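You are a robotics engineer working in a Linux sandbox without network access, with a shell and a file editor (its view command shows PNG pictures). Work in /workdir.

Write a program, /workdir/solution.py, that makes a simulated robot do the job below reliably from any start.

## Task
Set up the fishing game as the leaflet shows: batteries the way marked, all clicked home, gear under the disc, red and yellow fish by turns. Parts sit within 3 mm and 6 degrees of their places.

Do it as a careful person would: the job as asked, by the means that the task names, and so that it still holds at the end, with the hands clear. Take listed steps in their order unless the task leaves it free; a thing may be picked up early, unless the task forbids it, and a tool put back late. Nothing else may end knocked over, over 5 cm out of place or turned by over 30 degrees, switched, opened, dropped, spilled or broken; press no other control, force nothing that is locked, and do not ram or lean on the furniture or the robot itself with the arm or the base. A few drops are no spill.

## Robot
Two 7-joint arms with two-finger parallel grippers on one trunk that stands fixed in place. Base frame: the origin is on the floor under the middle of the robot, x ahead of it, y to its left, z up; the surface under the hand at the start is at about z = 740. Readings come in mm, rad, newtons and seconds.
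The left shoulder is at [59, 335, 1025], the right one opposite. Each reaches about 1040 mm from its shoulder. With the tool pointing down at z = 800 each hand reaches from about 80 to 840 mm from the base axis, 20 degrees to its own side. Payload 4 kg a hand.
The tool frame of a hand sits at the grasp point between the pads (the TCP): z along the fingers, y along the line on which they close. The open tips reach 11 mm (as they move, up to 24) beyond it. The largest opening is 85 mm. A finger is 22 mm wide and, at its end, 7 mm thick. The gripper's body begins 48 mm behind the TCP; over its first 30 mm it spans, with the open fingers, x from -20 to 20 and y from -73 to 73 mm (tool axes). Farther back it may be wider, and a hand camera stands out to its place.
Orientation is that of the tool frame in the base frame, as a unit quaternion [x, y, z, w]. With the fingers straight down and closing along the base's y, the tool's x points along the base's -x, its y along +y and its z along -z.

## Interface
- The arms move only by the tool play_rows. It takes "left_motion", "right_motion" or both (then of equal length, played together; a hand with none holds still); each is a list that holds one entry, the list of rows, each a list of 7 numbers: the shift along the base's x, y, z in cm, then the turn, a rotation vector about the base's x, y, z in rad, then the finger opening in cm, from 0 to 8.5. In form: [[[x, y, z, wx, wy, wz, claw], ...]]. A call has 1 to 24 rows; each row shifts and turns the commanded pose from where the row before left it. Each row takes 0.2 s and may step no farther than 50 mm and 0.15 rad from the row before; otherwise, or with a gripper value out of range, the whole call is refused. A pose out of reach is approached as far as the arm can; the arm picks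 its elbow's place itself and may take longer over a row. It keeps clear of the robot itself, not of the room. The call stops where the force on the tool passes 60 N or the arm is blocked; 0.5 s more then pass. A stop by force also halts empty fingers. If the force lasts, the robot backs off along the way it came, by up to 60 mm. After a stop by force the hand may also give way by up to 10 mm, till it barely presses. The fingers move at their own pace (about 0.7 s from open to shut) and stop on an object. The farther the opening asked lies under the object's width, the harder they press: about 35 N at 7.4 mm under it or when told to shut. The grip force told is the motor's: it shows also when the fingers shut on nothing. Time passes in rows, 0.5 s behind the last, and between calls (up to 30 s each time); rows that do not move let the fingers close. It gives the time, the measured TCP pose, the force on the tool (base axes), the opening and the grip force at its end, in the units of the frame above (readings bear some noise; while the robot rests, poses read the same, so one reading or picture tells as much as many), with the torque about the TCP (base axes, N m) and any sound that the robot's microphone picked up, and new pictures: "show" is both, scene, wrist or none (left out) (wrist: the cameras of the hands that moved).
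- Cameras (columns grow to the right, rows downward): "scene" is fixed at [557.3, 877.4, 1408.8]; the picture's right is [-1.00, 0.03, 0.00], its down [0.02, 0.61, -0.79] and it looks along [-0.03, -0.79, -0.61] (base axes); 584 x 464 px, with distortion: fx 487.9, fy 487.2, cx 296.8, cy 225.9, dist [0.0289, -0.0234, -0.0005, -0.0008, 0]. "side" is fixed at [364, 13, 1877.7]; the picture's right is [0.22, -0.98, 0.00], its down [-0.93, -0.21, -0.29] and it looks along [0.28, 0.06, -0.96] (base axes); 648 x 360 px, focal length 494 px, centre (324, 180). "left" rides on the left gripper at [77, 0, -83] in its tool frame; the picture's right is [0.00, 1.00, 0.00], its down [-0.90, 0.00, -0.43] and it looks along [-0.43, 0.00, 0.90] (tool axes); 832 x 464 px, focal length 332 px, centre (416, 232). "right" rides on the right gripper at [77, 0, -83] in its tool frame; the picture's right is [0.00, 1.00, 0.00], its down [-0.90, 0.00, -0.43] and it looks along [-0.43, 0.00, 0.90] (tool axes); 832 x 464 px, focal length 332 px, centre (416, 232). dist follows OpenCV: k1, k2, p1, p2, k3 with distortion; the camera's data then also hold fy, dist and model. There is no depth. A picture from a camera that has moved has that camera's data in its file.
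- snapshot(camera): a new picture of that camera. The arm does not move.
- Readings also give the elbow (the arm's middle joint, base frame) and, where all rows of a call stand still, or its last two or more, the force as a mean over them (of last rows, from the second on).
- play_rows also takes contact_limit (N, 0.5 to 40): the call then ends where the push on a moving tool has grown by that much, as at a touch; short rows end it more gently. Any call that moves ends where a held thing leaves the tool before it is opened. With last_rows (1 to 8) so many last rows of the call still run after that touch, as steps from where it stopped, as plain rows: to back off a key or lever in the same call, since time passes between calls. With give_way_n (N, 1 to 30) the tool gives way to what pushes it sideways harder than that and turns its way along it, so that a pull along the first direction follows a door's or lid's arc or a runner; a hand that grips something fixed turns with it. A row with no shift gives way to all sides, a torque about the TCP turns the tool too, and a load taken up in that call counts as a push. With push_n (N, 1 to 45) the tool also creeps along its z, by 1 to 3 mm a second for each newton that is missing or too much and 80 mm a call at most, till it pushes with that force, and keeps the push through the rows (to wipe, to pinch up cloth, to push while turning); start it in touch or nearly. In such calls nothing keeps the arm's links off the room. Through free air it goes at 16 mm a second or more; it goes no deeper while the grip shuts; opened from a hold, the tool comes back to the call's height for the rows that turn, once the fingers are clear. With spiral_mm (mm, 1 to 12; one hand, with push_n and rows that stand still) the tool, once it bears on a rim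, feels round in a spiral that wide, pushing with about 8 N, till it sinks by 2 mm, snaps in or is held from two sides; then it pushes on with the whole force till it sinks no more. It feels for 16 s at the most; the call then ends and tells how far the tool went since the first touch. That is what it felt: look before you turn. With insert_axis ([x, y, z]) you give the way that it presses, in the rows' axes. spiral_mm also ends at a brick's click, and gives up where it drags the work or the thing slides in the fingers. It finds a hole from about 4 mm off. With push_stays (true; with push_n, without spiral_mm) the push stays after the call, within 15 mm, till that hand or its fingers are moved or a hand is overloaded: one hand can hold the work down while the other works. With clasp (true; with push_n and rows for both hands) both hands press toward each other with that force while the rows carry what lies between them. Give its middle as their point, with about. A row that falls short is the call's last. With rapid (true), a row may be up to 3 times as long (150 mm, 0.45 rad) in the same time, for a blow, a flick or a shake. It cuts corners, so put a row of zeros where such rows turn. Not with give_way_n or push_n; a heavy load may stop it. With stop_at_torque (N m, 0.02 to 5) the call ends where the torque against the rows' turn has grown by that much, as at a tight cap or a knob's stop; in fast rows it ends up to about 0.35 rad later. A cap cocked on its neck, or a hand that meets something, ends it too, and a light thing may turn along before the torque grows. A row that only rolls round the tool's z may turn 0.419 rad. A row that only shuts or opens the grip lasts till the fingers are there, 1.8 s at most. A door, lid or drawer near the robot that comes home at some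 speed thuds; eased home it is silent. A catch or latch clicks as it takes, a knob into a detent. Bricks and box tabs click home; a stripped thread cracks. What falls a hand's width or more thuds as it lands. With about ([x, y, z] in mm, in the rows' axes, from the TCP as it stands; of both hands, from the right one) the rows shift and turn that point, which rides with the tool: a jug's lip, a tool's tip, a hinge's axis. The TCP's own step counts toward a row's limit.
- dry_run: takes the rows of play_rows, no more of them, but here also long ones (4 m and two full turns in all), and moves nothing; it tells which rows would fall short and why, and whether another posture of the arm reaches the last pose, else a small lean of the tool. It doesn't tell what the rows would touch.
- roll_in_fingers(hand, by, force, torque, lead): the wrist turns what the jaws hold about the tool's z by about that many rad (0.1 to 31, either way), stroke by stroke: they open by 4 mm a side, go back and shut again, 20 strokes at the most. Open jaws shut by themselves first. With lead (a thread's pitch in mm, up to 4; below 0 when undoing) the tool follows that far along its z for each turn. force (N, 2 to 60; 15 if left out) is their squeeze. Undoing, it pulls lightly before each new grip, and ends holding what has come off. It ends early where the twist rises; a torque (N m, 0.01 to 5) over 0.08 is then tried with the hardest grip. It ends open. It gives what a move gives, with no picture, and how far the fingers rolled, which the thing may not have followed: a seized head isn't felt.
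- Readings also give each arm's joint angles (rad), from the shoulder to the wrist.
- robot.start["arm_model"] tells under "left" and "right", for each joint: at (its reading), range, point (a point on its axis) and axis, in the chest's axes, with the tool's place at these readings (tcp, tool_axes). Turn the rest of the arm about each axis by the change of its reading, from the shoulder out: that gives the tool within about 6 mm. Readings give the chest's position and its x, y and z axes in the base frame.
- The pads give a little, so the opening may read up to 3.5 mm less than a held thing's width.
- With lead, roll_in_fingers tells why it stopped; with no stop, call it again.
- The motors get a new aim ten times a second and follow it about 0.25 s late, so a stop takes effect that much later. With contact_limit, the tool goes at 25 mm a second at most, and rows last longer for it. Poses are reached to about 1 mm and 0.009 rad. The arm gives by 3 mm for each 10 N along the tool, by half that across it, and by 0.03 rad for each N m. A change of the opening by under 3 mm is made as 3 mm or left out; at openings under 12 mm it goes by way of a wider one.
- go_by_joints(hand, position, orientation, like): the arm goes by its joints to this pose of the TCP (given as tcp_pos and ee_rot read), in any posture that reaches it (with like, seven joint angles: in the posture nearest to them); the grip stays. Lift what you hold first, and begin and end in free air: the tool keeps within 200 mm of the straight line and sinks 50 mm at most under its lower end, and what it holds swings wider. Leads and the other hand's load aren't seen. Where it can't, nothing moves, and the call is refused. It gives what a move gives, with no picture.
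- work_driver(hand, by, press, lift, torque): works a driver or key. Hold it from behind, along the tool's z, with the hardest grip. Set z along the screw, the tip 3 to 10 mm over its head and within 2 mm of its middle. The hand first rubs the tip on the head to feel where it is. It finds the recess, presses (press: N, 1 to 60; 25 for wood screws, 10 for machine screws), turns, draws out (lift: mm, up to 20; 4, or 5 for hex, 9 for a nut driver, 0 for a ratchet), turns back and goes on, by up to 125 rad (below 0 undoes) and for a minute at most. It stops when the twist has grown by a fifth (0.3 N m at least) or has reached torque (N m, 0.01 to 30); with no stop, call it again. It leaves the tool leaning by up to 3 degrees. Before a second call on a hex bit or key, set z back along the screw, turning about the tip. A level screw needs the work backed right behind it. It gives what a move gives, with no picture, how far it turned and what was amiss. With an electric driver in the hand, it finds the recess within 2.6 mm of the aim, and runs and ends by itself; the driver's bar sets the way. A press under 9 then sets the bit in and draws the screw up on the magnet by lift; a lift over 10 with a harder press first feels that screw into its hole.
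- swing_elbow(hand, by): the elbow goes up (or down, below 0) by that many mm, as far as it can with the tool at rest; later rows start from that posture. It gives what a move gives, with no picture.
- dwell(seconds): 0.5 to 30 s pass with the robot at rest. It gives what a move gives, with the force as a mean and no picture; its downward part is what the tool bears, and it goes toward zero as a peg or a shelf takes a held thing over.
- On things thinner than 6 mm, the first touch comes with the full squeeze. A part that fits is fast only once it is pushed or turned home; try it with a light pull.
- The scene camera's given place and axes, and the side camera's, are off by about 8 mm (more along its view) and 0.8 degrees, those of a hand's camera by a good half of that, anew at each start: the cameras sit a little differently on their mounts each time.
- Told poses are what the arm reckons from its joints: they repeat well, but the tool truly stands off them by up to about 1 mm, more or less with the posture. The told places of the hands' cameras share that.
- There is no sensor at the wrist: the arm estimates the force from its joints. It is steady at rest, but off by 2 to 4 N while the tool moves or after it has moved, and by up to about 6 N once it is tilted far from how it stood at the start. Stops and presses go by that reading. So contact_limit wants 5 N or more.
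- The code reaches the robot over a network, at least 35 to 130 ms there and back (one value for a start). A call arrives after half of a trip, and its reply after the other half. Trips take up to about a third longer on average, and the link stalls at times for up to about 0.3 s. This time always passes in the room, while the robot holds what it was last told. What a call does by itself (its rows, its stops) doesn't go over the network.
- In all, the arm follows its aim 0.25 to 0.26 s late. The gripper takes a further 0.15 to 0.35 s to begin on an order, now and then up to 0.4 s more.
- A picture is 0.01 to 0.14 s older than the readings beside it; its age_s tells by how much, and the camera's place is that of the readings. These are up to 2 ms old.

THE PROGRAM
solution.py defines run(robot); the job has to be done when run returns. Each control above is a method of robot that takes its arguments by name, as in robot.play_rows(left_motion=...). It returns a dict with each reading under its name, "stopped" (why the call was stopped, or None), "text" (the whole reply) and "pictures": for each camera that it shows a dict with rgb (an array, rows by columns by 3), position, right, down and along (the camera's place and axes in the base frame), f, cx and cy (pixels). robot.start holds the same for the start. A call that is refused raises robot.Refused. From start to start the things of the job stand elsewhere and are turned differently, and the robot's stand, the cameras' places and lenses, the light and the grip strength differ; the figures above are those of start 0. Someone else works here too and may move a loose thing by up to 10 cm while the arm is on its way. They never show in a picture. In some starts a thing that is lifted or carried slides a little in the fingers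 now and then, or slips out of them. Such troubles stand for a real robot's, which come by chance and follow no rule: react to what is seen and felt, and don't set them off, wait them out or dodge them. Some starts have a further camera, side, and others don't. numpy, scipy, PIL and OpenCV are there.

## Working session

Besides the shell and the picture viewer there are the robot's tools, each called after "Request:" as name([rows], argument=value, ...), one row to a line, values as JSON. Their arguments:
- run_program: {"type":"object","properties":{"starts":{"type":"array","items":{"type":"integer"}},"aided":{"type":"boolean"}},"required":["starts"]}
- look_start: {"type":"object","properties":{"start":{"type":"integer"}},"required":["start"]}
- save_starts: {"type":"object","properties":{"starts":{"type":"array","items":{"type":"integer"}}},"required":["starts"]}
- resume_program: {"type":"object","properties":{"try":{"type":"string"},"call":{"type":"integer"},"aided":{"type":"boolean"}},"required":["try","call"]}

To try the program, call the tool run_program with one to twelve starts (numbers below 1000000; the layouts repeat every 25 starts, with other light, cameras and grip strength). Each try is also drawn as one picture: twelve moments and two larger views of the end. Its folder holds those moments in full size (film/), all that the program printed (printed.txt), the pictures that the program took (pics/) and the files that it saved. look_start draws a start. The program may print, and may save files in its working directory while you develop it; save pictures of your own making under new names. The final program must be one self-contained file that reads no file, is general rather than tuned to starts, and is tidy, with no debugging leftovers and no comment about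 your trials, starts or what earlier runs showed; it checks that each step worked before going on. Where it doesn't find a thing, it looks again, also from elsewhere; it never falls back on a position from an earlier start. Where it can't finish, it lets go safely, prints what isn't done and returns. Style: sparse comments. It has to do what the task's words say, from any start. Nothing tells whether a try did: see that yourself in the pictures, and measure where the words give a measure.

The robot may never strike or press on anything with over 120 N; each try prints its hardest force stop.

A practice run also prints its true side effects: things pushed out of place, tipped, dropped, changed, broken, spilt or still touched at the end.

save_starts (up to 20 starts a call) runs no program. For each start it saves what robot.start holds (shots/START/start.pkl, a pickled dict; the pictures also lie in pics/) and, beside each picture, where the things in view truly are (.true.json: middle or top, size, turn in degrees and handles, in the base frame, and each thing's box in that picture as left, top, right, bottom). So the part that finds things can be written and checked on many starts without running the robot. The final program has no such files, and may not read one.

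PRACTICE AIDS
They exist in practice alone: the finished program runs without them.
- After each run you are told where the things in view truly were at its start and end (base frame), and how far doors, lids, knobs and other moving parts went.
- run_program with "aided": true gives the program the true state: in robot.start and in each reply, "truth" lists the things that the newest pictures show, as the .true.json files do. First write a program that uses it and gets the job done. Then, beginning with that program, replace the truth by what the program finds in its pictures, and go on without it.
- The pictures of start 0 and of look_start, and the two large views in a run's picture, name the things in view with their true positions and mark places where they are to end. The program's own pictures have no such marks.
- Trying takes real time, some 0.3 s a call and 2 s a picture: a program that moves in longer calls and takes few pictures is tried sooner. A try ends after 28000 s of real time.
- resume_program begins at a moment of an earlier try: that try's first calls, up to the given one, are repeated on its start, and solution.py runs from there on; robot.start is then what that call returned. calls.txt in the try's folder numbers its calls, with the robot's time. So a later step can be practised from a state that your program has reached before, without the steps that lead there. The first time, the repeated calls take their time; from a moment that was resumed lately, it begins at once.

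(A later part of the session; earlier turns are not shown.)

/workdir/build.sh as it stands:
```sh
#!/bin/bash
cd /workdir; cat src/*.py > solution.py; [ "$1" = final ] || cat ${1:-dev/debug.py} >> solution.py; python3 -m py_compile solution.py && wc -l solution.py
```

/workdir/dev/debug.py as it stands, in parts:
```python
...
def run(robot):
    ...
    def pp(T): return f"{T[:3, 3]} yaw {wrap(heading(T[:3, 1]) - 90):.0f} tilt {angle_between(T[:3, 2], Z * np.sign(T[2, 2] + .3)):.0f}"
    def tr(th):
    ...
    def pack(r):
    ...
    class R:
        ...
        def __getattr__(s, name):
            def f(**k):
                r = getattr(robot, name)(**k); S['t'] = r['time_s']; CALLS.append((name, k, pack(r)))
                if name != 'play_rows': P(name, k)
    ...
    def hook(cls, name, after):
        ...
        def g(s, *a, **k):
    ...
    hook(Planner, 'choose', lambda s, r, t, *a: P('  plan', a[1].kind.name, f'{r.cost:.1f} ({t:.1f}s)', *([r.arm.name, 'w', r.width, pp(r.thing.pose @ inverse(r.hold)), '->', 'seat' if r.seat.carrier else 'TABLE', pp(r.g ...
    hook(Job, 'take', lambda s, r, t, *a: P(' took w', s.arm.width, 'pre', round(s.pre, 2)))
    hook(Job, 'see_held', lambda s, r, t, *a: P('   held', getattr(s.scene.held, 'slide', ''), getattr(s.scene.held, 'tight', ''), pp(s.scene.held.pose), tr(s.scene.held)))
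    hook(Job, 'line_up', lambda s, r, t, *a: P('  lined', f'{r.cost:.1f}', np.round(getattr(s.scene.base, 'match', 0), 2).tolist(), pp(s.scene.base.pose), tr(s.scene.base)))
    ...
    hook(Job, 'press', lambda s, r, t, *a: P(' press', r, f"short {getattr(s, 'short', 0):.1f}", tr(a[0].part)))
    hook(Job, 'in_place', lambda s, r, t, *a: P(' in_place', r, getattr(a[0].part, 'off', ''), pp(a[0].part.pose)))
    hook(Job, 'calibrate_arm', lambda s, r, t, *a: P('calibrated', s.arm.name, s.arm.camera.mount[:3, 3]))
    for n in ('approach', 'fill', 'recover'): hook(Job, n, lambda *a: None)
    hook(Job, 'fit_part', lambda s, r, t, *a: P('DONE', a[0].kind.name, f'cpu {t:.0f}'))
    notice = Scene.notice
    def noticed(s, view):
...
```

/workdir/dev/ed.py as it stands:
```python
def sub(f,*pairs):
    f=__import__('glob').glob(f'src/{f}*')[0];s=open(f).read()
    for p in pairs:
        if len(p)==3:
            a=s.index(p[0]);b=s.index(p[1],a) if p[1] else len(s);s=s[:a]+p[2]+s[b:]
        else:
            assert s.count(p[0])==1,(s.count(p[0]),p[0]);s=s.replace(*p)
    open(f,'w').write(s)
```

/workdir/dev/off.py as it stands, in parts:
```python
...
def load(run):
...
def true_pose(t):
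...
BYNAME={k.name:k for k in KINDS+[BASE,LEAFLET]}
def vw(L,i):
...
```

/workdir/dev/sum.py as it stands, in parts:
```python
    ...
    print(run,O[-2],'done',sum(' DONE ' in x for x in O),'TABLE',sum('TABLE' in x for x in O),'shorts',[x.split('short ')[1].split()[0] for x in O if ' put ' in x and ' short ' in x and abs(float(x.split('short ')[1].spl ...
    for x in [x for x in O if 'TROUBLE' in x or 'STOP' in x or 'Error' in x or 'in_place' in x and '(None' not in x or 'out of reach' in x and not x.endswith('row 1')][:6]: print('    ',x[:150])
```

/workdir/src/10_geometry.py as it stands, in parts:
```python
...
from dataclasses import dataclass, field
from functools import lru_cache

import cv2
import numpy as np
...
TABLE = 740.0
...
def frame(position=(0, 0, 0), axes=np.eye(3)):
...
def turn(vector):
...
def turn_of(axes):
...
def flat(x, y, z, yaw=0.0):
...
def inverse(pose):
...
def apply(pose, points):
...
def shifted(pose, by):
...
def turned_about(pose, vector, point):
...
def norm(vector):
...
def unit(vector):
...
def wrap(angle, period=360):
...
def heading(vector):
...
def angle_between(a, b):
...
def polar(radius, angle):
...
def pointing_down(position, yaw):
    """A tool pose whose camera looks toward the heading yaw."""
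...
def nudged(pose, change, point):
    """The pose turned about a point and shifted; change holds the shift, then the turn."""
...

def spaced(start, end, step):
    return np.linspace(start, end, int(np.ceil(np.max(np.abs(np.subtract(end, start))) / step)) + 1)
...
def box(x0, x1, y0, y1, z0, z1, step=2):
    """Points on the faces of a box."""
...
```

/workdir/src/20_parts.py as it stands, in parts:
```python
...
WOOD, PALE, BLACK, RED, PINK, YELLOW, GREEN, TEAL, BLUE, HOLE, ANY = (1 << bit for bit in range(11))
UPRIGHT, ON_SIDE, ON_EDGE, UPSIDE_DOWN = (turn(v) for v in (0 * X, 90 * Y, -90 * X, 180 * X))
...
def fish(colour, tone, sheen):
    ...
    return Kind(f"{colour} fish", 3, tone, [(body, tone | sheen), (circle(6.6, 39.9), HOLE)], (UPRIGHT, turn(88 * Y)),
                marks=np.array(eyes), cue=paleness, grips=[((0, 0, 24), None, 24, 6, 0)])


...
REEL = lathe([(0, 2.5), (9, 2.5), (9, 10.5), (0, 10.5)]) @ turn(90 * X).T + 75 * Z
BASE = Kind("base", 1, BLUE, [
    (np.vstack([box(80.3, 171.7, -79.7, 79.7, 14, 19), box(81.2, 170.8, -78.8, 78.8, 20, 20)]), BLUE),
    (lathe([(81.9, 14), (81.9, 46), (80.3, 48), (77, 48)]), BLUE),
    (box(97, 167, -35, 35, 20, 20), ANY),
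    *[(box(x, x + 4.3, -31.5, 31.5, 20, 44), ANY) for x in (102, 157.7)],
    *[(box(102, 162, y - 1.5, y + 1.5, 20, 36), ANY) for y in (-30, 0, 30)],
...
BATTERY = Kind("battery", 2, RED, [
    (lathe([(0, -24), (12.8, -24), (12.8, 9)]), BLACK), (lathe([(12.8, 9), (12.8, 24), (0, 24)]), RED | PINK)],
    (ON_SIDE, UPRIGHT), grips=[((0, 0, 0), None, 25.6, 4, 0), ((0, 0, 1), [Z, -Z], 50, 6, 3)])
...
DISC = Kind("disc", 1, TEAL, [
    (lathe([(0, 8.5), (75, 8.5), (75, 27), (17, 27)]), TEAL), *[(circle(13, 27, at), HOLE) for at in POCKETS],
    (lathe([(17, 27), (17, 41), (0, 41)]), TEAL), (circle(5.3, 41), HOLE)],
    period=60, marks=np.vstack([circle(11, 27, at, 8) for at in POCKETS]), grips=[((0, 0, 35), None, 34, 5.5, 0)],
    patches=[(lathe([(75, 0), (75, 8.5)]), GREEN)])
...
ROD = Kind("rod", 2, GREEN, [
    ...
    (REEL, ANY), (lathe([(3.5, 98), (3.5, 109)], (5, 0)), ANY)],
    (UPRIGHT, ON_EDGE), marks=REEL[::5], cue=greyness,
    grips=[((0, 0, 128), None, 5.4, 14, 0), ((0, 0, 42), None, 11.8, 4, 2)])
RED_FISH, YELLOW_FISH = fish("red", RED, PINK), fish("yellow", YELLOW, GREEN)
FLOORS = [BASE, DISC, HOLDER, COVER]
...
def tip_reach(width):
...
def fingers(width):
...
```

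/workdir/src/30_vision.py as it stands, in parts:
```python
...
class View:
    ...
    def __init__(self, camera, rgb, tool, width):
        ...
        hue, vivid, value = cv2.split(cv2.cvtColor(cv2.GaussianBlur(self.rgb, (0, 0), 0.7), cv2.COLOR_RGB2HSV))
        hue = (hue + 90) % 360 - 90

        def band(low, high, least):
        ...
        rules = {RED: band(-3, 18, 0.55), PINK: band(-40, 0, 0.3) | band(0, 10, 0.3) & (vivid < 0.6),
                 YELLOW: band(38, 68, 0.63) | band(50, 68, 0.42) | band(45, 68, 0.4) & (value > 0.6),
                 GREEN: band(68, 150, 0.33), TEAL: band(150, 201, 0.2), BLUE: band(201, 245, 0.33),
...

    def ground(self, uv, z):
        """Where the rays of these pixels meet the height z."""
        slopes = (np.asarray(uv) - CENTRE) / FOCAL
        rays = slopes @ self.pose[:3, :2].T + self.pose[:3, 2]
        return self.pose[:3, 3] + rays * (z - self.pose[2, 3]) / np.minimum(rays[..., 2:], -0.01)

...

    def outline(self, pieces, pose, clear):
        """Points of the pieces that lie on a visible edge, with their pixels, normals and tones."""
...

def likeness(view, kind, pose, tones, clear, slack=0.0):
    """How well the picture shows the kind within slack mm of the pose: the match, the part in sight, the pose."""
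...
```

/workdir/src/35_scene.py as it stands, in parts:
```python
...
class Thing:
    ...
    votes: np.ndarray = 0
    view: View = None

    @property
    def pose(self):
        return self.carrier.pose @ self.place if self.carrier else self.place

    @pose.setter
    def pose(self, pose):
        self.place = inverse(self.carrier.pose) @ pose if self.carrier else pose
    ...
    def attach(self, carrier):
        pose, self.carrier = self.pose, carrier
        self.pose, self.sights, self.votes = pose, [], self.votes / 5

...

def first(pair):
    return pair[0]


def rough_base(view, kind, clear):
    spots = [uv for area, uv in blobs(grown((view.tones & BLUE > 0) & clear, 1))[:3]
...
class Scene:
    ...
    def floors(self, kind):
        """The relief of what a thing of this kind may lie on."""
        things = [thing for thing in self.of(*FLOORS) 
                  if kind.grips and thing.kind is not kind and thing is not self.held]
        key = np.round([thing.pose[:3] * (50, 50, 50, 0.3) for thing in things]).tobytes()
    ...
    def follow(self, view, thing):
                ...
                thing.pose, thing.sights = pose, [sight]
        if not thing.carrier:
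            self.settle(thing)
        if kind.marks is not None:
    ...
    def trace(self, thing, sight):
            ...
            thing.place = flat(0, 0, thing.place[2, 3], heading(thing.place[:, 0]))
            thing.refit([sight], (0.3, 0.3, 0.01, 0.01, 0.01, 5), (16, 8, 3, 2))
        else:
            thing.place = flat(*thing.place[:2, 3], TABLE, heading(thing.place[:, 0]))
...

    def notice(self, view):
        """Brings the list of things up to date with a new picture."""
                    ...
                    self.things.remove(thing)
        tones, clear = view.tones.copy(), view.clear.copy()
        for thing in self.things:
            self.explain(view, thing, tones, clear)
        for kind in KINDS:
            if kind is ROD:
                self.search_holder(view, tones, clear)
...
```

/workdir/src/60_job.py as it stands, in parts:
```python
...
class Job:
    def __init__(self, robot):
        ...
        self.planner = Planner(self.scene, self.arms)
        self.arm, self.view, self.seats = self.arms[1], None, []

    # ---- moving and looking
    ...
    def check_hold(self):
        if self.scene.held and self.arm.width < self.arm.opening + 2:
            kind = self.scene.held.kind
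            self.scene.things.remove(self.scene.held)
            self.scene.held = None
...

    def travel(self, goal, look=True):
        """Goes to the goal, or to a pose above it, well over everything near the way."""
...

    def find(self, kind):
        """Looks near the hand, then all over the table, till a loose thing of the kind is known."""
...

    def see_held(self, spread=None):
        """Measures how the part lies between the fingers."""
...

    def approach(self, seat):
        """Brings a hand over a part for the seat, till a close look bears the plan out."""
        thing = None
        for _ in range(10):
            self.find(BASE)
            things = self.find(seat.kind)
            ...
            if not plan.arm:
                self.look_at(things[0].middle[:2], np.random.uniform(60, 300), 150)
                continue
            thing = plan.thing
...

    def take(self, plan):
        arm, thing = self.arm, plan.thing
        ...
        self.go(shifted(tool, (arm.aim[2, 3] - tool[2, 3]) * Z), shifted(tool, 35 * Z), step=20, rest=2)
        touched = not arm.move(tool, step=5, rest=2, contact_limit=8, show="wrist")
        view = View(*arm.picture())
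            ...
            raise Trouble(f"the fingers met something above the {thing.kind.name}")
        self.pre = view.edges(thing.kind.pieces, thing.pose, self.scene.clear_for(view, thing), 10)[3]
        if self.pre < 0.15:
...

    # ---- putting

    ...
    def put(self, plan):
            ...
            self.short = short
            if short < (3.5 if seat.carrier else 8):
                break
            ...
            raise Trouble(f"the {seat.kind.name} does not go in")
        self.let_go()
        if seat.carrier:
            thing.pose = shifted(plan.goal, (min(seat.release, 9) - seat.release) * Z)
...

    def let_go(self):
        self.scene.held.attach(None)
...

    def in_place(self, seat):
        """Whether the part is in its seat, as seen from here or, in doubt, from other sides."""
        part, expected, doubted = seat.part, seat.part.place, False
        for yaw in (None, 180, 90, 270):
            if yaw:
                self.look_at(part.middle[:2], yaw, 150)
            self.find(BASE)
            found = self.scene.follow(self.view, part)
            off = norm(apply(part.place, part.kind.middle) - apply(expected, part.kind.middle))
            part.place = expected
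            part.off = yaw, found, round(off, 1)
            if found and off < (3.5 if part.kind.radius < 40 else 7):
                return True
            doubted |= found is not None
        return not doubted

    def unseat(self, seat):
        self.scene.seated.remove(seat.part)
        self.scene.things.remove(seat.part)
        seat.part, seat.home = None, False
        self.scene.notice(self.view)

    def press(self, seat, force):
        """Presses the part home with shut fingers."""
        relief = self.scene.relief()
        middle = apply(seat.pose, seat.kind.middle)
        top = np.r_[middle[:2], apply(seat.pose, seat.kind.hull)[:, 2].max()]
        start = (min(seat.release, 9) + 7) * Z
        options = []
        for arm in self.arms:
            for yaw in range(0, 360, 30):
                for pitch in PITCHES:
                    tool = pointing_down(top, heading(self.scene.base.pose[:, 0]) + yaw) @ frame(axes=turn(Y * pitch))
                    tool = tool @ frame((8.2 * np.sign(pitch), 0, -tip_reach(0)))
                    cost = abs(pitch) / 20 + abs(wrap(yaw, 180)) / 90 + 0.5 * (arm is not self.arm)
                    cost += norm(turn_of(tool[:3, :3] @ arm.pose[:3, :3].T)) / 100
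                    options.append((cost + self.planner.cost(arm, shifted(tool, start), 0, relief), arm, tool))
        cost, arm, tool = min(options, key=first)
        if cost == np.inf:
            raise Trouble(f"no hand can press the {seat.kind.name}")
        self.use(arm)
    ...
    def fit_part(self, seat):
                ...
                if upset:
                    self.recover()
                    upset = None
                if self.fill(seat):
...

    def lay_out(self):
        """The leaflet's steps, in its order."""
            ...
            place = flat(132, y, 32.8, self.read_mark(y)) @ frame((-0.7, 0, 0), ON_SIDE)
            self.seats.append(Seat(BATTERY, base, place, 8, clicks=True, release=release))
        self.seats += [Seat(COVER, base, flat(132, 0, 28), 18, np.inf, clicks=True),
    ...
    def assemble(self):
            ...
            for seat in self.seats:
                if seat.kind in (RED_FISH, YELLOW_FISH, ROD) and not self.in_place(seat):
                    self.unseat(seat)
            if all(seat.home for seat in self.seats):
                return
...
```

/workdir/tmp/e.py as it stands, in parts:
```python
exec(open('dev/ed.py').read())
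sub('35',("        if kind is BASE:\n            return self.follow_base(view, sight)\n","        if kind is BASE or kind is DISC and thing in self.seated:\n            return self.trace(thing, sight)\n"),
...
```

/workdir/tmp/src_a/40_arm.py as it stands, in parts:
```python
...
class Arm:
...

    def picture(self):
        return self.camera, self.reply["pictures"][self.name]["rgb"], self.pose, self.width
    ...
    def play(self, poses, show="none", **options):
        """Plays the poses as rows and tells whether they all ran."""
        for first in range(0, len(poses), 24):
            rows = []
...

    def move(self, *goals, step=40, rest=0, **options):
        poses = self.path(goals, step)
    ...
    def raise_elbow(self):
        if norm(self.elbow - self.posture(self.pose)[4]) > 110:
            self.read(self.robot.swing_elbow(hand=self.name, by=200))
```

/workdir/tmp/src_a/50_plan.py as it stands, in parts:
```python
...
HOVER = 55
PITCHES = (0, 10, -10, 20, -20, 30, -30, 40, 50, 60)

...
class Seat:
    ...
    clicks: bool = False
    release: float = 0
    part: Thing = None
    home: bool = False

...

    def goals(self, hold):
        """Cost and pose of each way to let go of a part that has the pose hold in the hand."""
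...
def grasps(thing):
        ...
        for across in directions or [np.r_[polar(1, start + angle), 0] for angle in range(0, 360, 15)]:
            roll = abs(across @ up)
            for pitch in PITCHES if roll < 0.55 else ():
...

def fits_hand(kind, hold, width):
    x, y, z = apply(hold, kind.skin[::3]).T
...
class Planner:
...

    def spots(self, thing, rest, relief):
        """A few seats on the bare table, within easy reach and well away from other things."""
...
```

View /workdir/tmp/a.png

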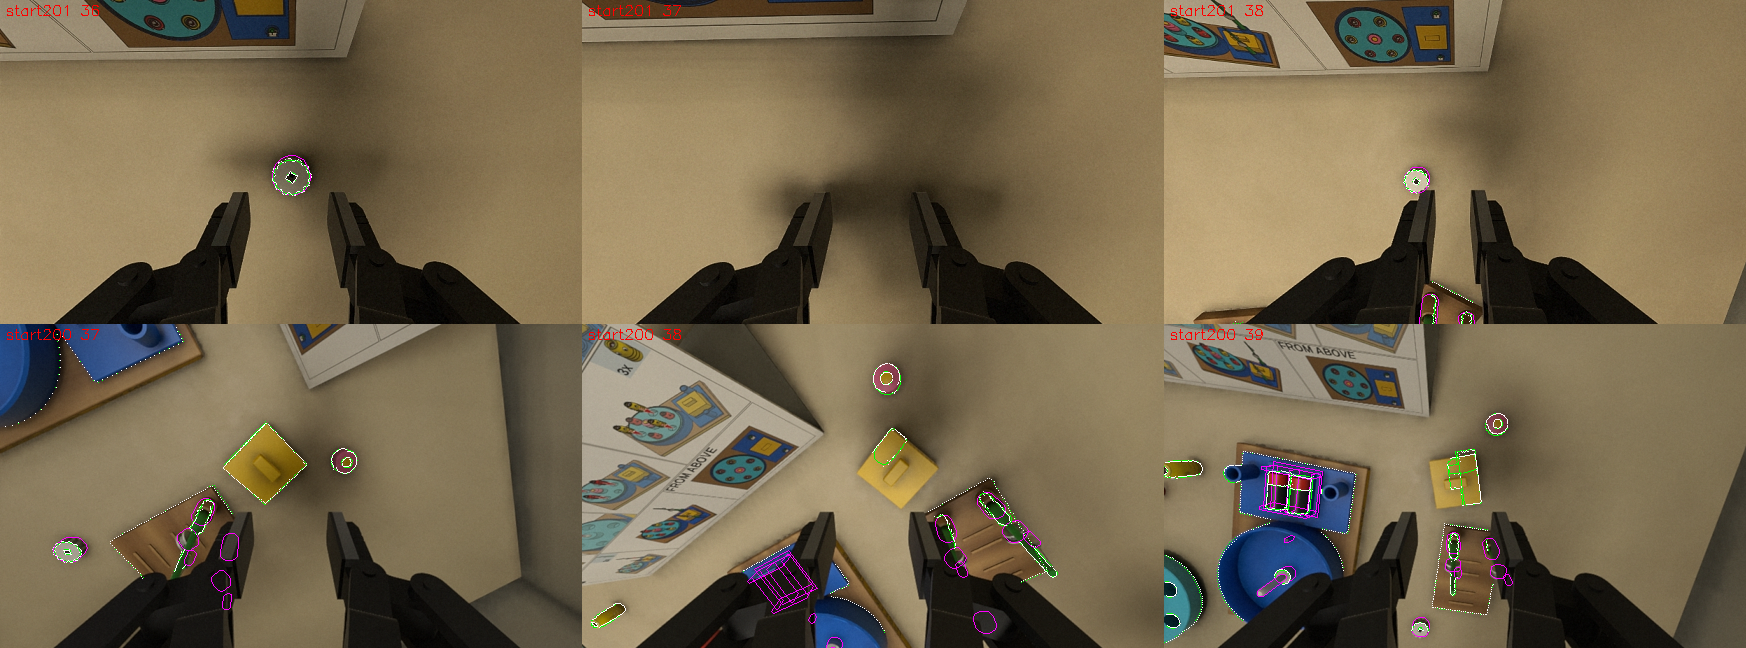

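```bash
cd /workdir && cat > tmp/t.py <<'E'
exec(open('dev/off.py').read())
R=[];W=[]
for run in sorted(g[5:] for g in glob.glob('runs/01[134]*')):
    L=load(run)
    for i,l in enumerate(L):
        if 'things' not in l or i%2: continue
        c=[t for t in l['truth'] or [] if t['name']=='battery cover' and t['tilt']<3]
        if not c: continue
        v=vw(L,i);k,P=true_pose(c[0]);pts=box(-28,28,-30,30,23,23,4);uv=np.round(v.project(apply(P,pts)));ok=sample(v.clear.astype(np.uint8),uv)>0
        hsv=cv2.cvtColor(cv2.GaussianBlur(v.rgb,(0,0),.7),cv2.COLOR_RGB2HSV);h,s,val=cv2.split(hsv)
        new=(v.tones&YELLOW>0)|(h>39)&(h<68)&(s>0.41)&(s*val>0.33)
        extra=cv2.morphologyEx((new&(v.tones&YELLOW==0)&~grown(v.paint(k.pieces,P),6)&v.clear).astype(np.uint8),cv2.MORPH_OPEN,np.ones((3,3)))
        W.append((extra.sum(),run[4:],i))
        if ok.mean()>.6: R.append((round((sample(v.tones,uv)&YELLOW>0)[ok].mean(),2),round(sample(new.astype(np.uint8),uv)[ok].mean(),2),run[4:],i,np.median(sample(hsv,uv)[ok],0)))
print(len(R))
for r in sorted(R,key=first)[:16]: print(*r)
print([(int(a),b,c) for a,b,c in sorted(W)[-8:]])
E
python tmp/t.py
```

```text
331
0.35 0.35 start201 60 [10.43  0.87  0.3 ]
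0.36 0.99 start210 106 [42.1   0.62  0.88]
0.47 1.0 start200 38 [41.89  0.63  0.87]
0.5 0.99 start107 42 [41.81  0.63  0.82]
0.52 0.98 start222 114 [44.56  0.58  0.75]
0.53 0.95 start222 134 [42.96  0.61  0.71]
0.6 0.6 start203 94 [44.85  0.85  0.61]
0.6 0.6 start203 96 [45.1   0.86  0.61]
0.6 0.98 start210 108 [42.31  0.64  0.86]
0.61 0.69 start213 34 [41.89  0.7   0.41]
0.61 0.95 start222 106 [44.02  0.57  0.73]
0.62 1.0 start210 110 [42.3   0.64  0.86]
0.64 1.0 start200 40 [42.22  0.65  0.93]
0.65 1.0 start222 102 [45.47  0.59  0.76]
0.66 0.96 start222 116 [43.04  0.63  0.71]
0.68 0.99 start222 126 [47.67  0.57  0.73]
[(579, 'start114', 10), (661, 'start214', 86), (743, 'start222', 94), (759, 'start114', 20), (1124, 'start200', 34), (1235, 'start200', 38), (1677, 'start200', 32), (2067, 'start200', 40)]
```

```bash
cd /workdir && cp -r src tmp/src_b && python - <<'E'
exec(open('dev/ed.py').read())
sub('30',("YELLOW: band(38, 68, 0.63) | band(50, 68, 0.42) | band(45, 68, 0.4) & (value > 0.6),",
"YELLOW: band(38, 68, 0.63) | band(50, 68, 0.42) | (band(40, 68, 0.52) | band(45, 68, 0.4)) & bright,"),
("        hue = (hue + 90) % 360 - 90\n","        hue, bright = (hue + 90) % 360 - 90, value > 0.6\n"),
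('''        slopes = (np.asarray(uv) - CENTRE) / FOCAL
        rays = slopes @ self.pose[:3, :2].T + self.pose[:3, 2]
''','''        rays = self.rays(uv)
'''),
('''    def ground(self, uv, z):''','''    def rays(self, uv):
        rays = (np.asarray(uv) - CENTRE) / FOCAL @ self.pose[:3, :2].T + self.pose[:3, 2]
        return rays / norm(rays)[..., None]

    def ground(self, uv, z):'''),
('''    def outline(self, pieces, pose, clear):''','''    def grain(self):
        """The direction of the picture's edges as a doubled angle, so that their brighter side does not count."""
        shade = np.log(cv2.GaussianBlur(self.rgb, (0, 0), 0.8) + 0.06)
        squares = (cv2.Sobel(shade, -1, 1, 0) + 1j * cv2.Sobel(shade, -1, 0, 1)) ** 2
        grain = self.clear * squares.sum(2) / (abs(squares).sum(2) + 0.5)
        return np.dstack([grain.real, grain.imag])

    def outline(self, pieces, pose, clear):'''),
('''def likeness(''','''def slid(kind, hold, before, now):
    """The pose in the hand of a part that had the pose hold in an earlier picture."""
    pose, old, new = before.tool @ hold, before.grain(), now.grain()
    rows, columns = np.nonzero(grown(before.paint(kind.pieces, pose), 2) & (norm(old) > 0.3))
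    ranges = before.depths(apply(pose, kind.skin))[rows // 4, columns // 4]
    keep = np.flatnonzero(ranges < 9999)[::len(rows) // 800 + 1]
    if len(keep) < 30:
        return hold
    points = before.pose[:3, 3] + before.rays(np.c_[columns, rows][keep]) * ranges[keep, None]
    points, old = apply(inverse(pose), points), old[rows[keep], columns[keep]]

    def scored(down, drop, tilt):
        moved = nudged(hold, np.r_[drop * down, tilt * Y], (tip_reach(now.width) - 6) * Z)
        there = sample(new, now.project(apply(now.tool @ moved, points)))
        match = (old * there).sum() / np.sqrt((old ** 2).sum() * (there ** 2).sum() + 1)
        return match - 0.06 * (bool(drop) + bool(tilt)), moved, drop, tilt
    downs = [unit(-view.tool[2, :3] * (1, 0, 1)) for view in (before, now)]
    slid.last = scored(downs[0], 0, 0)[0], max((scored(down, drop, tilt) for down in downs[:1 + (angle_between(*downs) > 20)]
                for drop in spaced(-6, 15, 0.5) for tilt in spaced(-12, 12, 1)), key=first)
    return slid.last[1][1]


def likeness('''))
sub('35',('''def first(pair):
    return pair[0]


''',''))
sub('10',('''def spaced(''','''def first(pair):
    return pair[0]


def spaced('''))
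E
cat > tmp/t.py <<'E'
exec(open('dev/off.py').read())
import re
D={}
for run in sorted(g[5:] for a in sys.argv[1:] for g in glob.glob(f'runs/{a}')):
    L=load(run);ref=None
    for x in open(f'runs/{run}/out.txt'):
        m=re.search(r'plan ([a-z ]+) [\di]',x)
        if m: k=BYNAME[m.group(1)];ref=None
        m=re.search(r'p(\d+) c\d+ +held ',x)
        if not m: continue
        i=int(m.group(1));v=vw(L,i)
        if ref is None:
            P=min((P for n,P in L[i]['things'] if n==k.name),key=lambda P:norm(P[:2,3]-v.tool[:2,3]));ref=v,inverse(v.tool)@P;continue
        t=time.time();slid(k,ref[1],ref[0],v);z,(b,_,d,tl)=slid.last;D.setdefault(k.name,[]).append(z)
        if d or tl: print(run,k.name,i,f'{z:.2f} {b:.2f}',d,tl,f'{time.time()-t:.1f}s')
for k,v in D.items(): print(k,np.percentile(v,[0,10,50]))
E
(python tmp/t.py '013*' '014*0?' > tmp/p1.txt 2>&1 & python tmp/t.py '014*[12]?' > tmp/p2.txt 2>&1; wait); cat tmp/p1.txt tmp/p2.txt
```

```text
battery [0.5  0.56 0.64]
cover [0.65 0.67 0.81]
gear [0.54 0.55 0.61]
disc [0.89 0.9  0.91]
hub cap [0.71 0.72 0.74]
red fish [0.74 0.75 0.83]
yellow fish [0.62 0.73 0.8 ]
rod [0.47 0.49 0.64]
014_start212 yellow fish 83 0.54 0.66 2.0 0.0 0.1s
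014_start212 yellow fish 84 0.54 0.66 0.0 -4.0 0.1s
014_start214 battery 23 0.59 0.59 0.0 -3.0 0.1s
014_start222 battery 21 0.41 0.67 3.0 0.0 0.1s
014_start222 battery 22 0.41 0.66 3.0 0.0 0.1s
014_start222 yellow fish 78 0.41 0.74 3.5 0.0 0.1s
014_start222 yellow fish 79 0.45 0.75 3.5 0.0 0.1s
battery [0.41 0.51 0.62]
cover [0.75 0.77 0.79]
gear [0.55 0.56 0.62]
disc [0.85 0.86 0.93]
hub cap [0.7  0.71 0.75]
red fish [0.74 0.76 0.81]
yellow fish [0.41 0.56 0.78]
rod [0.57 0.59 0.67]
```

```bash
cd /workdir && python - <<'E'
exec(open('dev/ed.py').read())
sub('30',("    def scored(down, drop, tilt):","def likeness(",'''    def scored(down, drop, tilt):
        moved = nudged(hold, np.r_[drop * down, tilt * Y], (tip_reach(now.width) - 6) * Z)
        there = sample(new, now.project(apply(now.tool @ moved, points)))
        match = (old * there).sum() / np.sqrt((old ** 2).sum() * (there ** 2).sum() + 1)
        return match - 0.06 * bool(drop) - 0.11 * bool(tilt), moved
    downs = [unit(-view.tool[2, :3] * (1, 0, 1)) for view in (before, now)]
    return max((scored(down, drop, tilt) for down in downs
                for drop in spaced(-6, 15, 0.5) for tilt in spaced(-12, 12, 1)), key=first)[1]


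'''))
sub('20',("grips=[((0, 0, 24), None, 24, 6, 0)])","\n                grips=[((0, 0, 24), None, 24, 6, 0), ((0, 0, 20), [Z, -Z], 40, 5, 4)])"),
("cue=paleness, \n","cue=paleness,\n"),
("grips=[((0, 0, 128), None, 5.4, 14, 0), ((0, 0, 42), None, 11.8, 4, 2)])",
"""grips=[((0, 0, 128), None, 5.4, 14, 0), ((0, 0, 46), None, 11.8, 4, 1.5),
           ((0, 0, 12), None, 11.8, 4, 4), ((0, 0, 128), None, 5, 3.5, 4)])"""),
("(UPRIGHT, ON_EDGE), marks=REEL","(UPRIGHT, ON_EDGE), marks=REEL"))
sub('35',("    view: View = None\n","    view: View = None\n    askew: bool = False\n"),
("        if not thing.carrier:\n            self.settle(thing)","        if not thing.carrier and not thing.askew:\n            self.settle(thing)"),
("        self.pose, self.sights, self.votes = pose, [], self.votes / 5","        self.pose, self.sights, self.votes, self.askew = pose, [], self.votes / 5, False"),
("""            thing.refit([sight], (0.3, 0.3, 0.01, 0.01, 0.01, 5), (16, 8, 3, 2))
""","""            pieces = pieces + [(apply(part.place, points), tone) for part in self.seated if part.carrier is thing
                               for points, tone in part.kind.pieces]
            thing.refit([(view, pieces, clear, 1)], (1, 1, 0.01, 0.01, 0.01, 5), (12, 6, 3, 2))
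"""),
("def rough_base(",'''def spots_in_space(kind, pictures, place):
    """The points near a place at which several pictures show the kind's tone, best first."""
    grid = np.mgrid[-250:251:5, -250:251:5, 5:100:5].T + np.r_[place[:2], TABLE]
    grid, size = grid.reshape(-1, grid.shape[2], 3), np.median(np.ptp(kind.hull, axis=0))
    shown = np.sort([sample(cv2.GaussianBlur(np.float32((tones & kind.tone > 0) & clear), (0, 0), 0.4 * size),
                            view.project(grid)) for view, tones, clear in pictures], axis=0)
    support = np.sqrt(shown).sum(0) * (shown[-2] > 0.15)
    for _ in range(3):
        if support.max() > 0:
            spot = grid.reshape(-1, 3)[support.argmax()]
            support[norm(grid - spot) < kind.radius + 15] = 0
            yield spot


def pose_in_space(kind, pictures, spot):
    """The pose near a spot, at any slant, that matches several pictures best, and its match."""
    def compared(pose, slack):
        return [likeness(view, kind, pose, tones, clear, slack) for view, tones, clear in pictures]

    def judged(pose):
        match, seen = np.array([result[:2] for result in compared(pose, 1)]).T
        return match @ seen / max(seen.sum(), 1.7), pose

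    def centred(pose, slack):
        middle = apply(pose, kind.middle)
        stiffness, pull = 0.003 * np.eye(3), 0
        for (view, _, _), (match, seen, found) in zip(pictures, compared(pose, slack)):
            ray = unit(middle - view.pose[:3, 3])
            across = match ** 2 * seen * (np.eye(3) - np.outer(ray, ray))
            stiffness, pull = stiffness + across, pull + across @ (found - pose)[:3, 3]
        return judged(shifted(pose, np.linalg.solve(stiffness, pull)))

    def sharpened(pose):
        thing = Thing(kind, pose)
        thing.refit([(view, kind.pieces, clear, 1) for view, _, clear in pictures], (6, 6, 6, 8, 8, 8))
        shares = [view.edges(kind.pieces, thing.pose, clear, 1)[3] for view, _, clear in pictures]
        return judged(thing.pose)[0] + np.mean(shares), thing.pose

    def distinct(options, count):
        kept = []
        for match, pose in sorted(options, key=first, reverse=True):
            if len(kept) < count and all(angle_between(pose[:3, 2], other[:3, 2]) > 25 for _, other in kept):
                kept.append((match, pose))
        return kept
    chance = np.random.default_rng(0)
    slants = [turn(Z * yaw) @ turn(chance.normal(0, 12, 3)) @ rest for rest in kind.rests for yaw in range(0, 360, 10)]
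    slants += list(Rotation.random(200, chance).as_matrix())
    options = [centred(frame(spot - axes @ kind.middle, axes), 0.6 * kind.radius + 4) for axes in slants]
    for spread, count in ((14, 10), (9, 8), (5, 6), (3, 5)):
        options = [max([(match, pose)] + [centred(turned_about(pose, lean, apply(pose, kind.middle)), 8)
                                          for lean in chance.normal(0, spread, (16, 3))], key=first)
                   for match, pose in distinct(options, count)]
    return judged(max((sharpened(pose) for _, pose in options), key=first)[1])


def rough_base('''),
('''    def notice(self, view):''','''    def unexplained(self, view):
        tones, clear = view.tones.copy(), view.clear.copy()
        for thing in self.things:
            self.explain(view, thing, tones, clear)
        return tones, clear

    def hunt(self, kind, place, views, known):
        """Finds a part that may lie in any way, in pictures of one place from several sides."""
        for thing in [thing for thing in self.things if thing.kind.grips and not thing.carrier and thing not in known]:
            results = [likeness(view, thing.kind, thing.pose, view.tones, self.clear_for(view, thing), 1)
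                       for view in views]
            raised = apply(thing.pose, thing.kind.hull)[:, 2].min() > TABLE + 2
            if raised or any(match < 0.72 and seen > 0.6 for match, seen, _ in results):
                self.things.remove(thing)
        pictures = [(view, *self.unexplained(view)) for view in views]
        for spot in spots_in_space(kind, pictures, place):
            thing = Thing(kind, frame(spot - kind.rests[0] @ kind.middle + 8 * Z, kind.rests[0]))
            near = [(view, tones, clear & self.clear_for(view, thing)) for view, tones, clear in pictures]
            match, pose = pose_in_space(kind, near, spot)
            thing.pose, thing.match = pose, match
            if match > 0.6:
                self.settle(thing)
                thing.askew = norm(apply(thing.pose, kind.hull) - apply(pose, kind.hull)).max() > 3.5
                thing.pose = pose if thing.askew else thing.pose
                thing.sights = [(view, kind.pieces, clear, 1) for view, _, clear in near
                                if view.edges(kind.pieces, pose, clear, 2)[3] > 0.45]
                self.things.append(thing)
                return

    def notice(self, view):'''),
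('''        tones, clear = view.tones.copy(), view.clear.copy()
        for thing in self.things:
            self.explain(view, thing, tones, clear)
        for kind in KINDS:
            if kind is ROD:''','''        tones, clear = self.unexplained(view)
        for kind in KINDS:
            if kind is ROD:'''),
("self.of(*FLOORS) \n","self.of(*FLOORS)\n"))
sub('40',("        for first in range(0, len(poses), 24):","    def move(",'''        for done in range(0, len(poses), 24):
            rows = []
            for pose in poses[done:done + 24]:
                spin = np.radians(turn_of(pose[:3, :3] @ self.aim[:3, :3].T))
                row = [*(pose[:3, 3] - self.aim[:3, 3]) / 10, *spin, self.opening / 10]
                rows.append([round(float(value), 5) for value in row])
                self.aim = pose
            options[f"{self.name}_motion"] = [rows]
            self.order("play_rows", show=show if done + 24 >= len(poses) else "none", **options)
            if self.reply["stopped"] or "out of reach" in self.reply["text"]:
                self.aim = self.pose
                return False
        return True

'''),
('''    def picture(self):''','''    def order(self, control, **arguments):
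        try:
            self.read(getattr(self.robot, control)(**arguments))
        except self.robot.Refused as refusal:
            self.aim = self.pose
            raise Trouble(f"the {self.name} arm refused a move") from refusal

    def picture(self):'''),
('self.read(self.robot.swing_elbow(hand=self.name, by=200))','self.order("swing_elbow", hand=self.name, by=200)'))
sub('50',("            roll = abs(across @ up)","def fits_hand(",'''            roll, rise = abs(across @ up), unit(up - across * (across @ up))
            for pitch in PITCHES if roll < 0.55 else ():
                along = turn(across * pitch) @ -rise
                axes = np.column_stack([np.cross(across, along), across, along])
                tool = frame(point - axes @ (np.clip(-pitch / 6, -4, 4), 0, tip_reach(width) - depth), axes)
                lowest = ((apply(tool, fingers(width)[0]) - point) @ rise).min()
                yield (cost + 5 * roll + abs(pitch) / 40 + (pitch / 40) ** 2,
                       inverse(shifted(tool, -rise * (lowest + depth))), width)


def top_of(kind, pose):
    skin = apply(pose, kind.skin)
    middle = skin[:, :2].mean(0)
    return np.r_[middle, skin[norm(skin[:, :2] - middle) < 8, 2].max()]


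'''),
("PITCHES = (0, 10, -10, 20, -20, 30, -30, 40, 50, 60)","PITCHES = (0, 10, -10, 20, -20, 30, -30, 40, 50, 60)"),
('''    def spots(self, thing, rest, relief):''','''    def touching(self, top, yaw, relief, way=0 * X, pitches=PITCHES):
        """Cost, arm and pose for shut fingers, best lengthwise along yaw, that touch a point and go some way."""
        best = (np.inf, None, None)
        for arm, aside, pitch in product(self.arms, range(0, 360, 15), pitches):
            tool = pointing_down(top, yaw + aside) @ frame(axes=turn(Y * pitch))
            tool = tool @ frame((8.2 * np.sign(pitch), 0, -tip_reach(0)))
            cost = abs(pitch) / 20 + abs(wrap(aside, 180)) / 90 + 0.5 * (norm(arm.pose[:3, 3] - top) > 200)
            cost += norm(turn_of(tool[:3, :3] @ arm.pose[:3, :3].T)) / 100
            for shift in spaced(0 * X, way, 30):
                if cost < best[0]:
                    cost += self.cost(arm, shifted(tool, shift + Z), 0, relief)
            best = min(best, (cost, arm, tool), key=first)
        return best

    def dragging(self, thing):
        """Arm, pose and way for shut fingers that draw a part, from above, to where a hand can take it."""
        kind, axis, relief = thing.kind, thing.pose[:3, 2], self.scene.relief(thing)
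        skin, ways = apply(thing.pose, kind.skin), []
        for angle in heading(axis if abs(axis[2]) < 0.5 else thing.pose[:, 0]) + np.arange(0, 360, 30):
            for length in range(12, 157, 12):
                way = np.r_[polar(length, angle), 0]
                roll = (way - axis * (axis @ way)) * (kind.round and abs(axis[2]) < 0.5)
                if norm(roll) > 25 or relief.overlap(skin + way, 0) > 3 or not on_table(thing.middle + 1.5 * way):
                    break
                if length in (24, 60, 108, 156):
                    there = shifted(thing.pose, way)
                    cost = self.transfer(Thing(kind, there), [(0, Seat(kind, None, there))], relief).cost
                    crowding = np.mean([(relief.heights(skin + way, room) > skin[:, 2] + 3).mean() for room in (14, 30)])
                    ways.append((min(cost, 20) + 3 * crowding + length / 100, way, roll))
        for _, way, roll in sorted(ways, key=first):
            top = top_of(kind, thing.pose) - roll / 4
            _, arm, tool = self.touching(top, heading(way), relief, way, [0] if norm(roll) > 5 else PITCHES)
            if arm:
                return arm, tool, way
        raise Trouble(f"no hand can get at the {kind.name}")

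    def spots(self, thing, rest, relief):'''))
sub('10',("from functools import lru_cache\n","from functools import lru_cache\nfrom itertools import product\n"))
sub('60',("        self.arm, self.view, self.seats = self.arms[1], None, []\n","        self.arm, self.seats = self.arms[1], []\n        self.view = self.first_hold = self.lost = None\n"),
("            kind = self.scene.held.kind\n","    def travel(",'''            self.lost, self.scene.held = self.scene.held, None
            self.lost.attach(None)
            self.scene.things.remove(self.lost)
            raise Trouble(f"the {self.lost.kind.name} has slipped out of the fingers")

'''),
('''    def find(self, kind):''','''    def look_around(self, place):
        for yaw in (180, 70, 290):
            self.look_at(place[:2], yaw, 160)
            yield self.view

    def find(self, kind):'''),
("    def see_held(self, spread=None):","    def approach(",'''    def see_held(self):
        """Measures how the part lies between the fingers, or how it has slid since it was taken."""
        thing, view = self.scene.held, self.view
        axes, clear = view.tool[:3, :3], self.scene.clear_for(view, thing)
        sights = [(view, thing.kind.pieces, clear, 1)]
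        if self.first_hold:
            thing.place = slid(thing.kind, *self.first_hold, view)
        else:
            thing.refit(sights, (3, 0.3, 0.2, 0.3, 0.3, 0.5), (10, 4, 2), axes)
            if thing.kind.marks is not None:
                thing.spin(view, clear)
                thing.refit(sights, (1, 0.3, 0.1, 0.1, 0.1, 3), (3, 2), axes)
            self.first_hold = thing.place, view
        del view.depth[thing]

'''),
("                self.look_at(things[0].middle[:2], np.random.uniform(60, 300), 150)\n","                self.drag(things[0])\n"),
("        for _ in range(10):\n            self.find(BASE)","        for _ in range(12):\n            self.find(BASE)"),
("    def take(self, plan):",'''    def touch(self, arm, tool, thing, force, rise=0):
        """Brings the shut fingers down on a part that stands up to rise above the pose; gives how high they end."""
        self.use(arm)
        arm.opening, planned = 0, thing.pose
        if not self.over(tool):
            self.travel(shifted(tool, HOVER * Z))
            tool = shifted(tool, thing.middle - apply(planned, thing.kind.middle))
            if thing not in self.scene.things or not self.over(tool):
                raise Trouble(f"the {thing.kind.name} has moved")
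        self.go(*self.column(shifted(tool, (rise + 7) * Z), arm.aim[2, 3])[::-1], step=12, rest=3)
        arm.move(shifted(tool, -(6 + 0.7 * force) * Z), step=min(force / 5, 2.5), contact_limit=force)
        return arm.pose[2, 3] - tool[2, 3]

    def drag(self, thing):
        if thing.view is not self.view or not thing.sights:
            self.look_at(thing.middle[:2], 180, 160)
        arm, tool, way = self.planner.dragging(thing)
        self.touch(arm, tool, thing, 5)
        arm.move(shifted(arm.aim, -1.5 * Z), shifted(arm.aim, way - 1.5 * Z), step=5, rest=2, contact_limit=20)
        self.go(shifted(arm.aim, 15 * Z), step=5)
        thing.pose, thing.sights = shifted(thing.pose, (arm.pose - tool)[:3, 3] * (1, 1, 0)), []
        arm.opening = 50
        self.travel(arm.eased(shifted(arm.aim, HOVER * Z)))

    def take(self, plan):'''),
("        self.pre = view.edges","    # ---- putting",'''        if view.edges(thing.kind.pieces, thing.pose, self.scene.clear_for(view, thing), 10)[3] < 0.25:
            raise Trouble(f"the {thing.kind.name} is not between the fingers")
        if touched:
            self.go(shifted(arm.aim, 1.5 * Z))
        arm.set_fingers(plan.width - 9)
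        if abs(arm.width - plan.width) > 3:
            self.planner.failed.append((arm, tool))
            arm.set_fingers(gape(plan.width))
            raise Trouble(f"the fingers did not close on the {thing.kind.name}")
        thing.attach(arm)
        thing.place[1, 3] = plan.hold[1, 3]
        self.scene.held, arm.clicked = thing, False
        self.first_hold = self.lost = None
        self.go(arm.aim, look=True)
        self.go(shifted(arm.aim, 36 * Z), step=9)

'''),
("        touched = not arm.move(tool, step=5,","        self.lost = thing\n        touched = not arm.move(tool, step=5,"),
("            if short < (3.5 if seat.carrier else 8):","            if short < seat.play:"),
("        self.let_go()\n        if seat.carrier:","    def let_go(",'''        if seat.carrier and seat.carrier.kind is DISC:
            self.true_up(seat.carrier)
        self.let_go()
        if seat.carrier:
            self.enter(seat, thing)
        self.go(shifted(arm.aim, 15 * Z), step=5)
        self.go(shifted(tool, HOVER * Z), step=15, look=True)

    def true_up(self, disc):
        """Turns the disc back to its place by the fish that the hand holds in it."""
        for _ in range(3):
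            if abs(heading(disc.place[:, 0])) > 1.2:
                back = np.clip(-heading(disc.place[:, 0]), -4, 4)
                self.go(turned_about(self.arm.aim, back * Z, disc.middle), step=1.5, look=True)

    def enter(self, seat, thing):
        """Notes a part as being in its seat."""
        spin = heading((inverse(seat.pose) @ thing.pose)[:, 0])
        thing.attach(seat.carrier)
        thing.place = shifted(seat.place, seat.proud * Z) @ flat(0, 0, 0, wrap(spin, thing.kind.period) * thing.kind.round)
        self.scene.seated.append(thing)
        seat.part = thing

'''),
("    def in_place(self, seat):","    def lay_out(",'''    def in_place(self, seat):
        """Whether the part is in its seat, as seen from here or, in doubt, from other sides."""
        part, expected, doubted = seat.part, seat.part.place, False
        known, views = list(self.scene.things), []
        for view in chain([self.view], self.look_around(part.middle)):
            views.append(view)
            self.find(BASE)
            found = self.scene.follow(self.view, part)
            off = norm(apply(part.place, part.kind.middle) - apply(expected, part.kind.middle))
            part.place = expected
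            self.off = len(views), found, round(float(off), 1)
            if found and off < (3.5 if part.kind.radius < 40 else 7):
                return True
            doubted |= found is not None
        if doubted:
            self.scene.seated.remove(part)
            self.scene.things.remove(part)
            seat.part, seat.home = None, False
            self.scene.hunt(part.kind, part.middle, views[1:], known)
        return not doubted

    def press(self, seat, force):
        """Presses the part with shut fingers; tells whether it went down to its place."""
        relief = self.scene.relief(seat.part)
        _, arm, tool = self.planner.touching(top_of(seat.kind, seat.pose), heading(seat.carrier.pose[:, 0]), relief)
        if not arm:
            raise Trouble(f"no hand can press the {seat.kind.name}")
        arm.clicked = False
        self.short = self.touch(arm, tool, seat.part, force, seat.proud)
        down = self.short < 2.5
        self.go(shifted(arm.aim, 20 * Z), step=10)
        if down:
            seat.part.place[2, 3] = seat.place[2, 3]
        arm.opening = 40
        self.go(shifted(arm.aim, (HOVER - 20) * Z), look=True)
        return down

    # ---- troubles

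    def set_down(self):
        """Puts what the hand holds on the table or, failing that, on whatever is under it."""
        arm, thing, relief = self.arm, self.scene.held, self.scene.relief()
        plans = []
        for rank, rest in enumerate(thing.kind.rests):
            for cost, spot in self.planner.spots(thing, rest, relief):
                plans.append(self.planner.placing(arm, thing, thing.place, arm.width, spot, relief))
                plans[-1].cost += cost + 5 * rank
        with suppress(Trouble):
            if cheapest(plans).arm:
                self.put(cheapest(plans))
        if self.scene.held:
            arm.move(shifted(arm.aim, (TABLE - arm.aim[2, 3]) * Z), step=4, contact_limit=7)
            self.let_go()
            self.lost = thing

    def recover(self, seat):
        """Frees the hand, and looks for a part that is not where it was thought to be."""
        if self.scene.held:
            self.set_down()
        self.travel(self.arm.eased(shifted(self.arm.aim, max(TABLE + 170 - self.arm.aim[2, 3], 0) * Z)), look=False)
        self.arm.opening = 70
        lost, self.lost = self.lost, None
        known = [thing for thing in self.scene.things if thing is not lost]
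        self.travel(self.arm.aim)
        if lost and self.scene.loose(BASE) and norm((lost.middle - apply(seat.pose, seat.kind.middle))[:2]) < 15:
            self.scene.things = known + [lost]
            self.enter(seat, lost)
        elif lost:
            self.scene.hunt(lost.kind, lost.middle, list(self.look_around(lost.middle)), known)

    # ---- the steps

    def fill(self, seat):
        if not seat.part:
            plan = self.approach(seat)
            self.take(plan)
            self.put(plan)
            seat.home = bool(seat.part) and seat.clicks and self.arm.clicked
        if seat.part and not seat.home and self.in_place(seat):
            seat.home = not seat.clicks or any(self.press(seat, force) and (self.arm.clicked or force > 30)
                                               for force in (22, 32))
        return seat.home

    def fit_part(self, seat):
        upset = False
        for _ in range(8):
            try:
                if upset:
                    self.recover(seat)
                    upset = False
                if self.fill(seat):
                    return
            except Trouble as trouble:
                upset = True
                print(f"Trying again: {trouble}.")
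        raise Missing(f"the {seat.kind.name} could not be fitted")

'''),
("                if seat.kind in (RED_FISH, YELLOW_FISH, ROD) and not self.in_place(seat):\n                    self.unseat(seat)\n",
 "                if seat.kind in (RED_FISH, YELLOW_FISH, ROD):\n                    self.in_place(seat)\n"),
("                    self.recover()\n                self.travel","                    self.set_down()\n                self.travel"),
("Seat(BATTERY, base, place, 8, clicks=True, release=release)","Seat(BATTERY, base, place, 8, clicks=True, release=release, proud=9)"),
)
sub('10',("from itertools import product","from itertools import chain, product"))
sub('50',("    release: float = 0\n","    release: float = 0\n    proud: float = 0\n"),
("    def goals(self, hold):",'''    @property
    def play(self):
        """By how much a part may stop short and yet not stand on a rim."""
        return 8 if not self.carrier else 6 if self.kind in (RED_FISH, YELLOW_FISH, ROD) else 3.5

    def goals(self, hold):'''))
s=open('dev/debug.py').read()
s=s.replace(", 'pre', round(s.pre, 2)","").replace("getattr(s.scene.held, 'slide', ''), getattr(s.scene.held, 'tight', ''),","*(['SLID', apply(s.scene.held.place, s.scene.held.kind.middle) - apply(s.first_hold[0], s.scene.held.kind.middle), turn_of(s.scene.held.place[:3, :3] @ s.first_hold[0][:3, :3].T)[1].round()] if not np.allclose(s.first_hold[0], s.scene.held.place) else []),")
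s=s.replace("getattr(a[0].part, 'off', ''), pp(a[0].part.pose))","a[0].kind.name, s.off)")
s=s.replace("    for n in ('approach',","""    hook(Planner, 'dragging', lambda s, r, t, *a: P('  DRAG', f'({t:.0f}s)', r[0].name, pp(r[1]), r[2]))
    hook(Scene, 'hunt', lambda s, r, t, *a: P('  HUNT', a[0].name, a[1].round(), f'({t:.0f}s)', *[f"{getattr(x, 'match', '')} askew {x.askew} {pp(x.pose)} {tr(x)}" for x in s.of(a[0]) if x not in a[3]]))
    for n in ('approach',""")
s=s.replace("""                r = getattr(robot, name)(**k); S['t']""","""                job = S['job']; key = job and job.arm.name + '_motion'
                if name == 'play_rows' and job and job.scene.held and S.get('drop') is not None and 'contact_limit' not in k:
                    rows = k[key][0]; n = S['drop']; S['drop'] -= len(rows)
                    if n < len(rows):
                        S['drop'] = None
                        rows = rows[:n] + [x[:6] + [min(job.arm.width / 10 + 1, 8.5)] for x in (rows + [[0] * 7] * 4)[n:n + 4]]
                        if len(rows) > 24: robot.play_rows(**{key: [rows[:-24]]})
                        robot.play_rows(**{key: [rows[-24:]]}); P('INJECT', job.scene.held.kind.name)
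                        r = robot.play_rows(**{key: [[[0] * 6 + [job.arm.opening / 10]] * 4]}); r['stopped'] = 'injected'; S['t'] = r['time_s']
                        CALLS.extend([(name, k, pack(r))] * (2 + (len(rows) > 24))); return r
                r = getattr(robot, name)(**k); S['t']""")
s=s.replace("    notice = Scene.notice","""    rng = np.random.default_rng(int(1000 * sum(robot.start['left_tcp_pos']) + robot.start['pictures']['left']['rgb'].sum()))
    init, line_up = Job.__init__, Job.line_up
    def inited(s, r): init(s, r); S['job'] = s
    def lined(s, plan):
        if plan.seat.carrier and not hasattr(plan.seat, 'tried'):
            plan.seat.tried = 1
            if rng.random() < DROPS.get(plan.seat.kind.name, DROPS.get('*', 0)): S['drop'] = int(rng.uniform(0, len(s.arm.path([plan.goal @ inverse(plan.hold)], 29)) + 4))
        try: return line_up(s, plan)
        finally: S['drop'] = None
    Job.__init__, Job.line_up = inited, lined
    notice = Scene.notice""")
open('dev/debug.py','w').write(s)
s=open('dev/sum.py').read()
s=s.replace("'TROUBLE' in x or 'STOP' in x or 'Error' in x or 'in_place' in x and '(None' not in x or","'TROUBLE' in x or 'STOP' in x and 'injected' not in x or 'Error' in x or 'in_place False' in x or 'HUNT' in x or 'DRAG' in x or 'SLID' in x or").replace("[:6]","[:int(__import__('os').environ.get('N',8))]").replace("x[:150]","x[:170]")
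open('dev/sum.py','w').write(s)
E
cat build.sh
```

```text
#!/bin/bash
cd /workdir; cat src/*.py > solution.py; [ "$1" = final ] || cat ${1:-dev/debug.py} >> solution.py; python3 -m py_compile solution.py && wc -l solution.py
```

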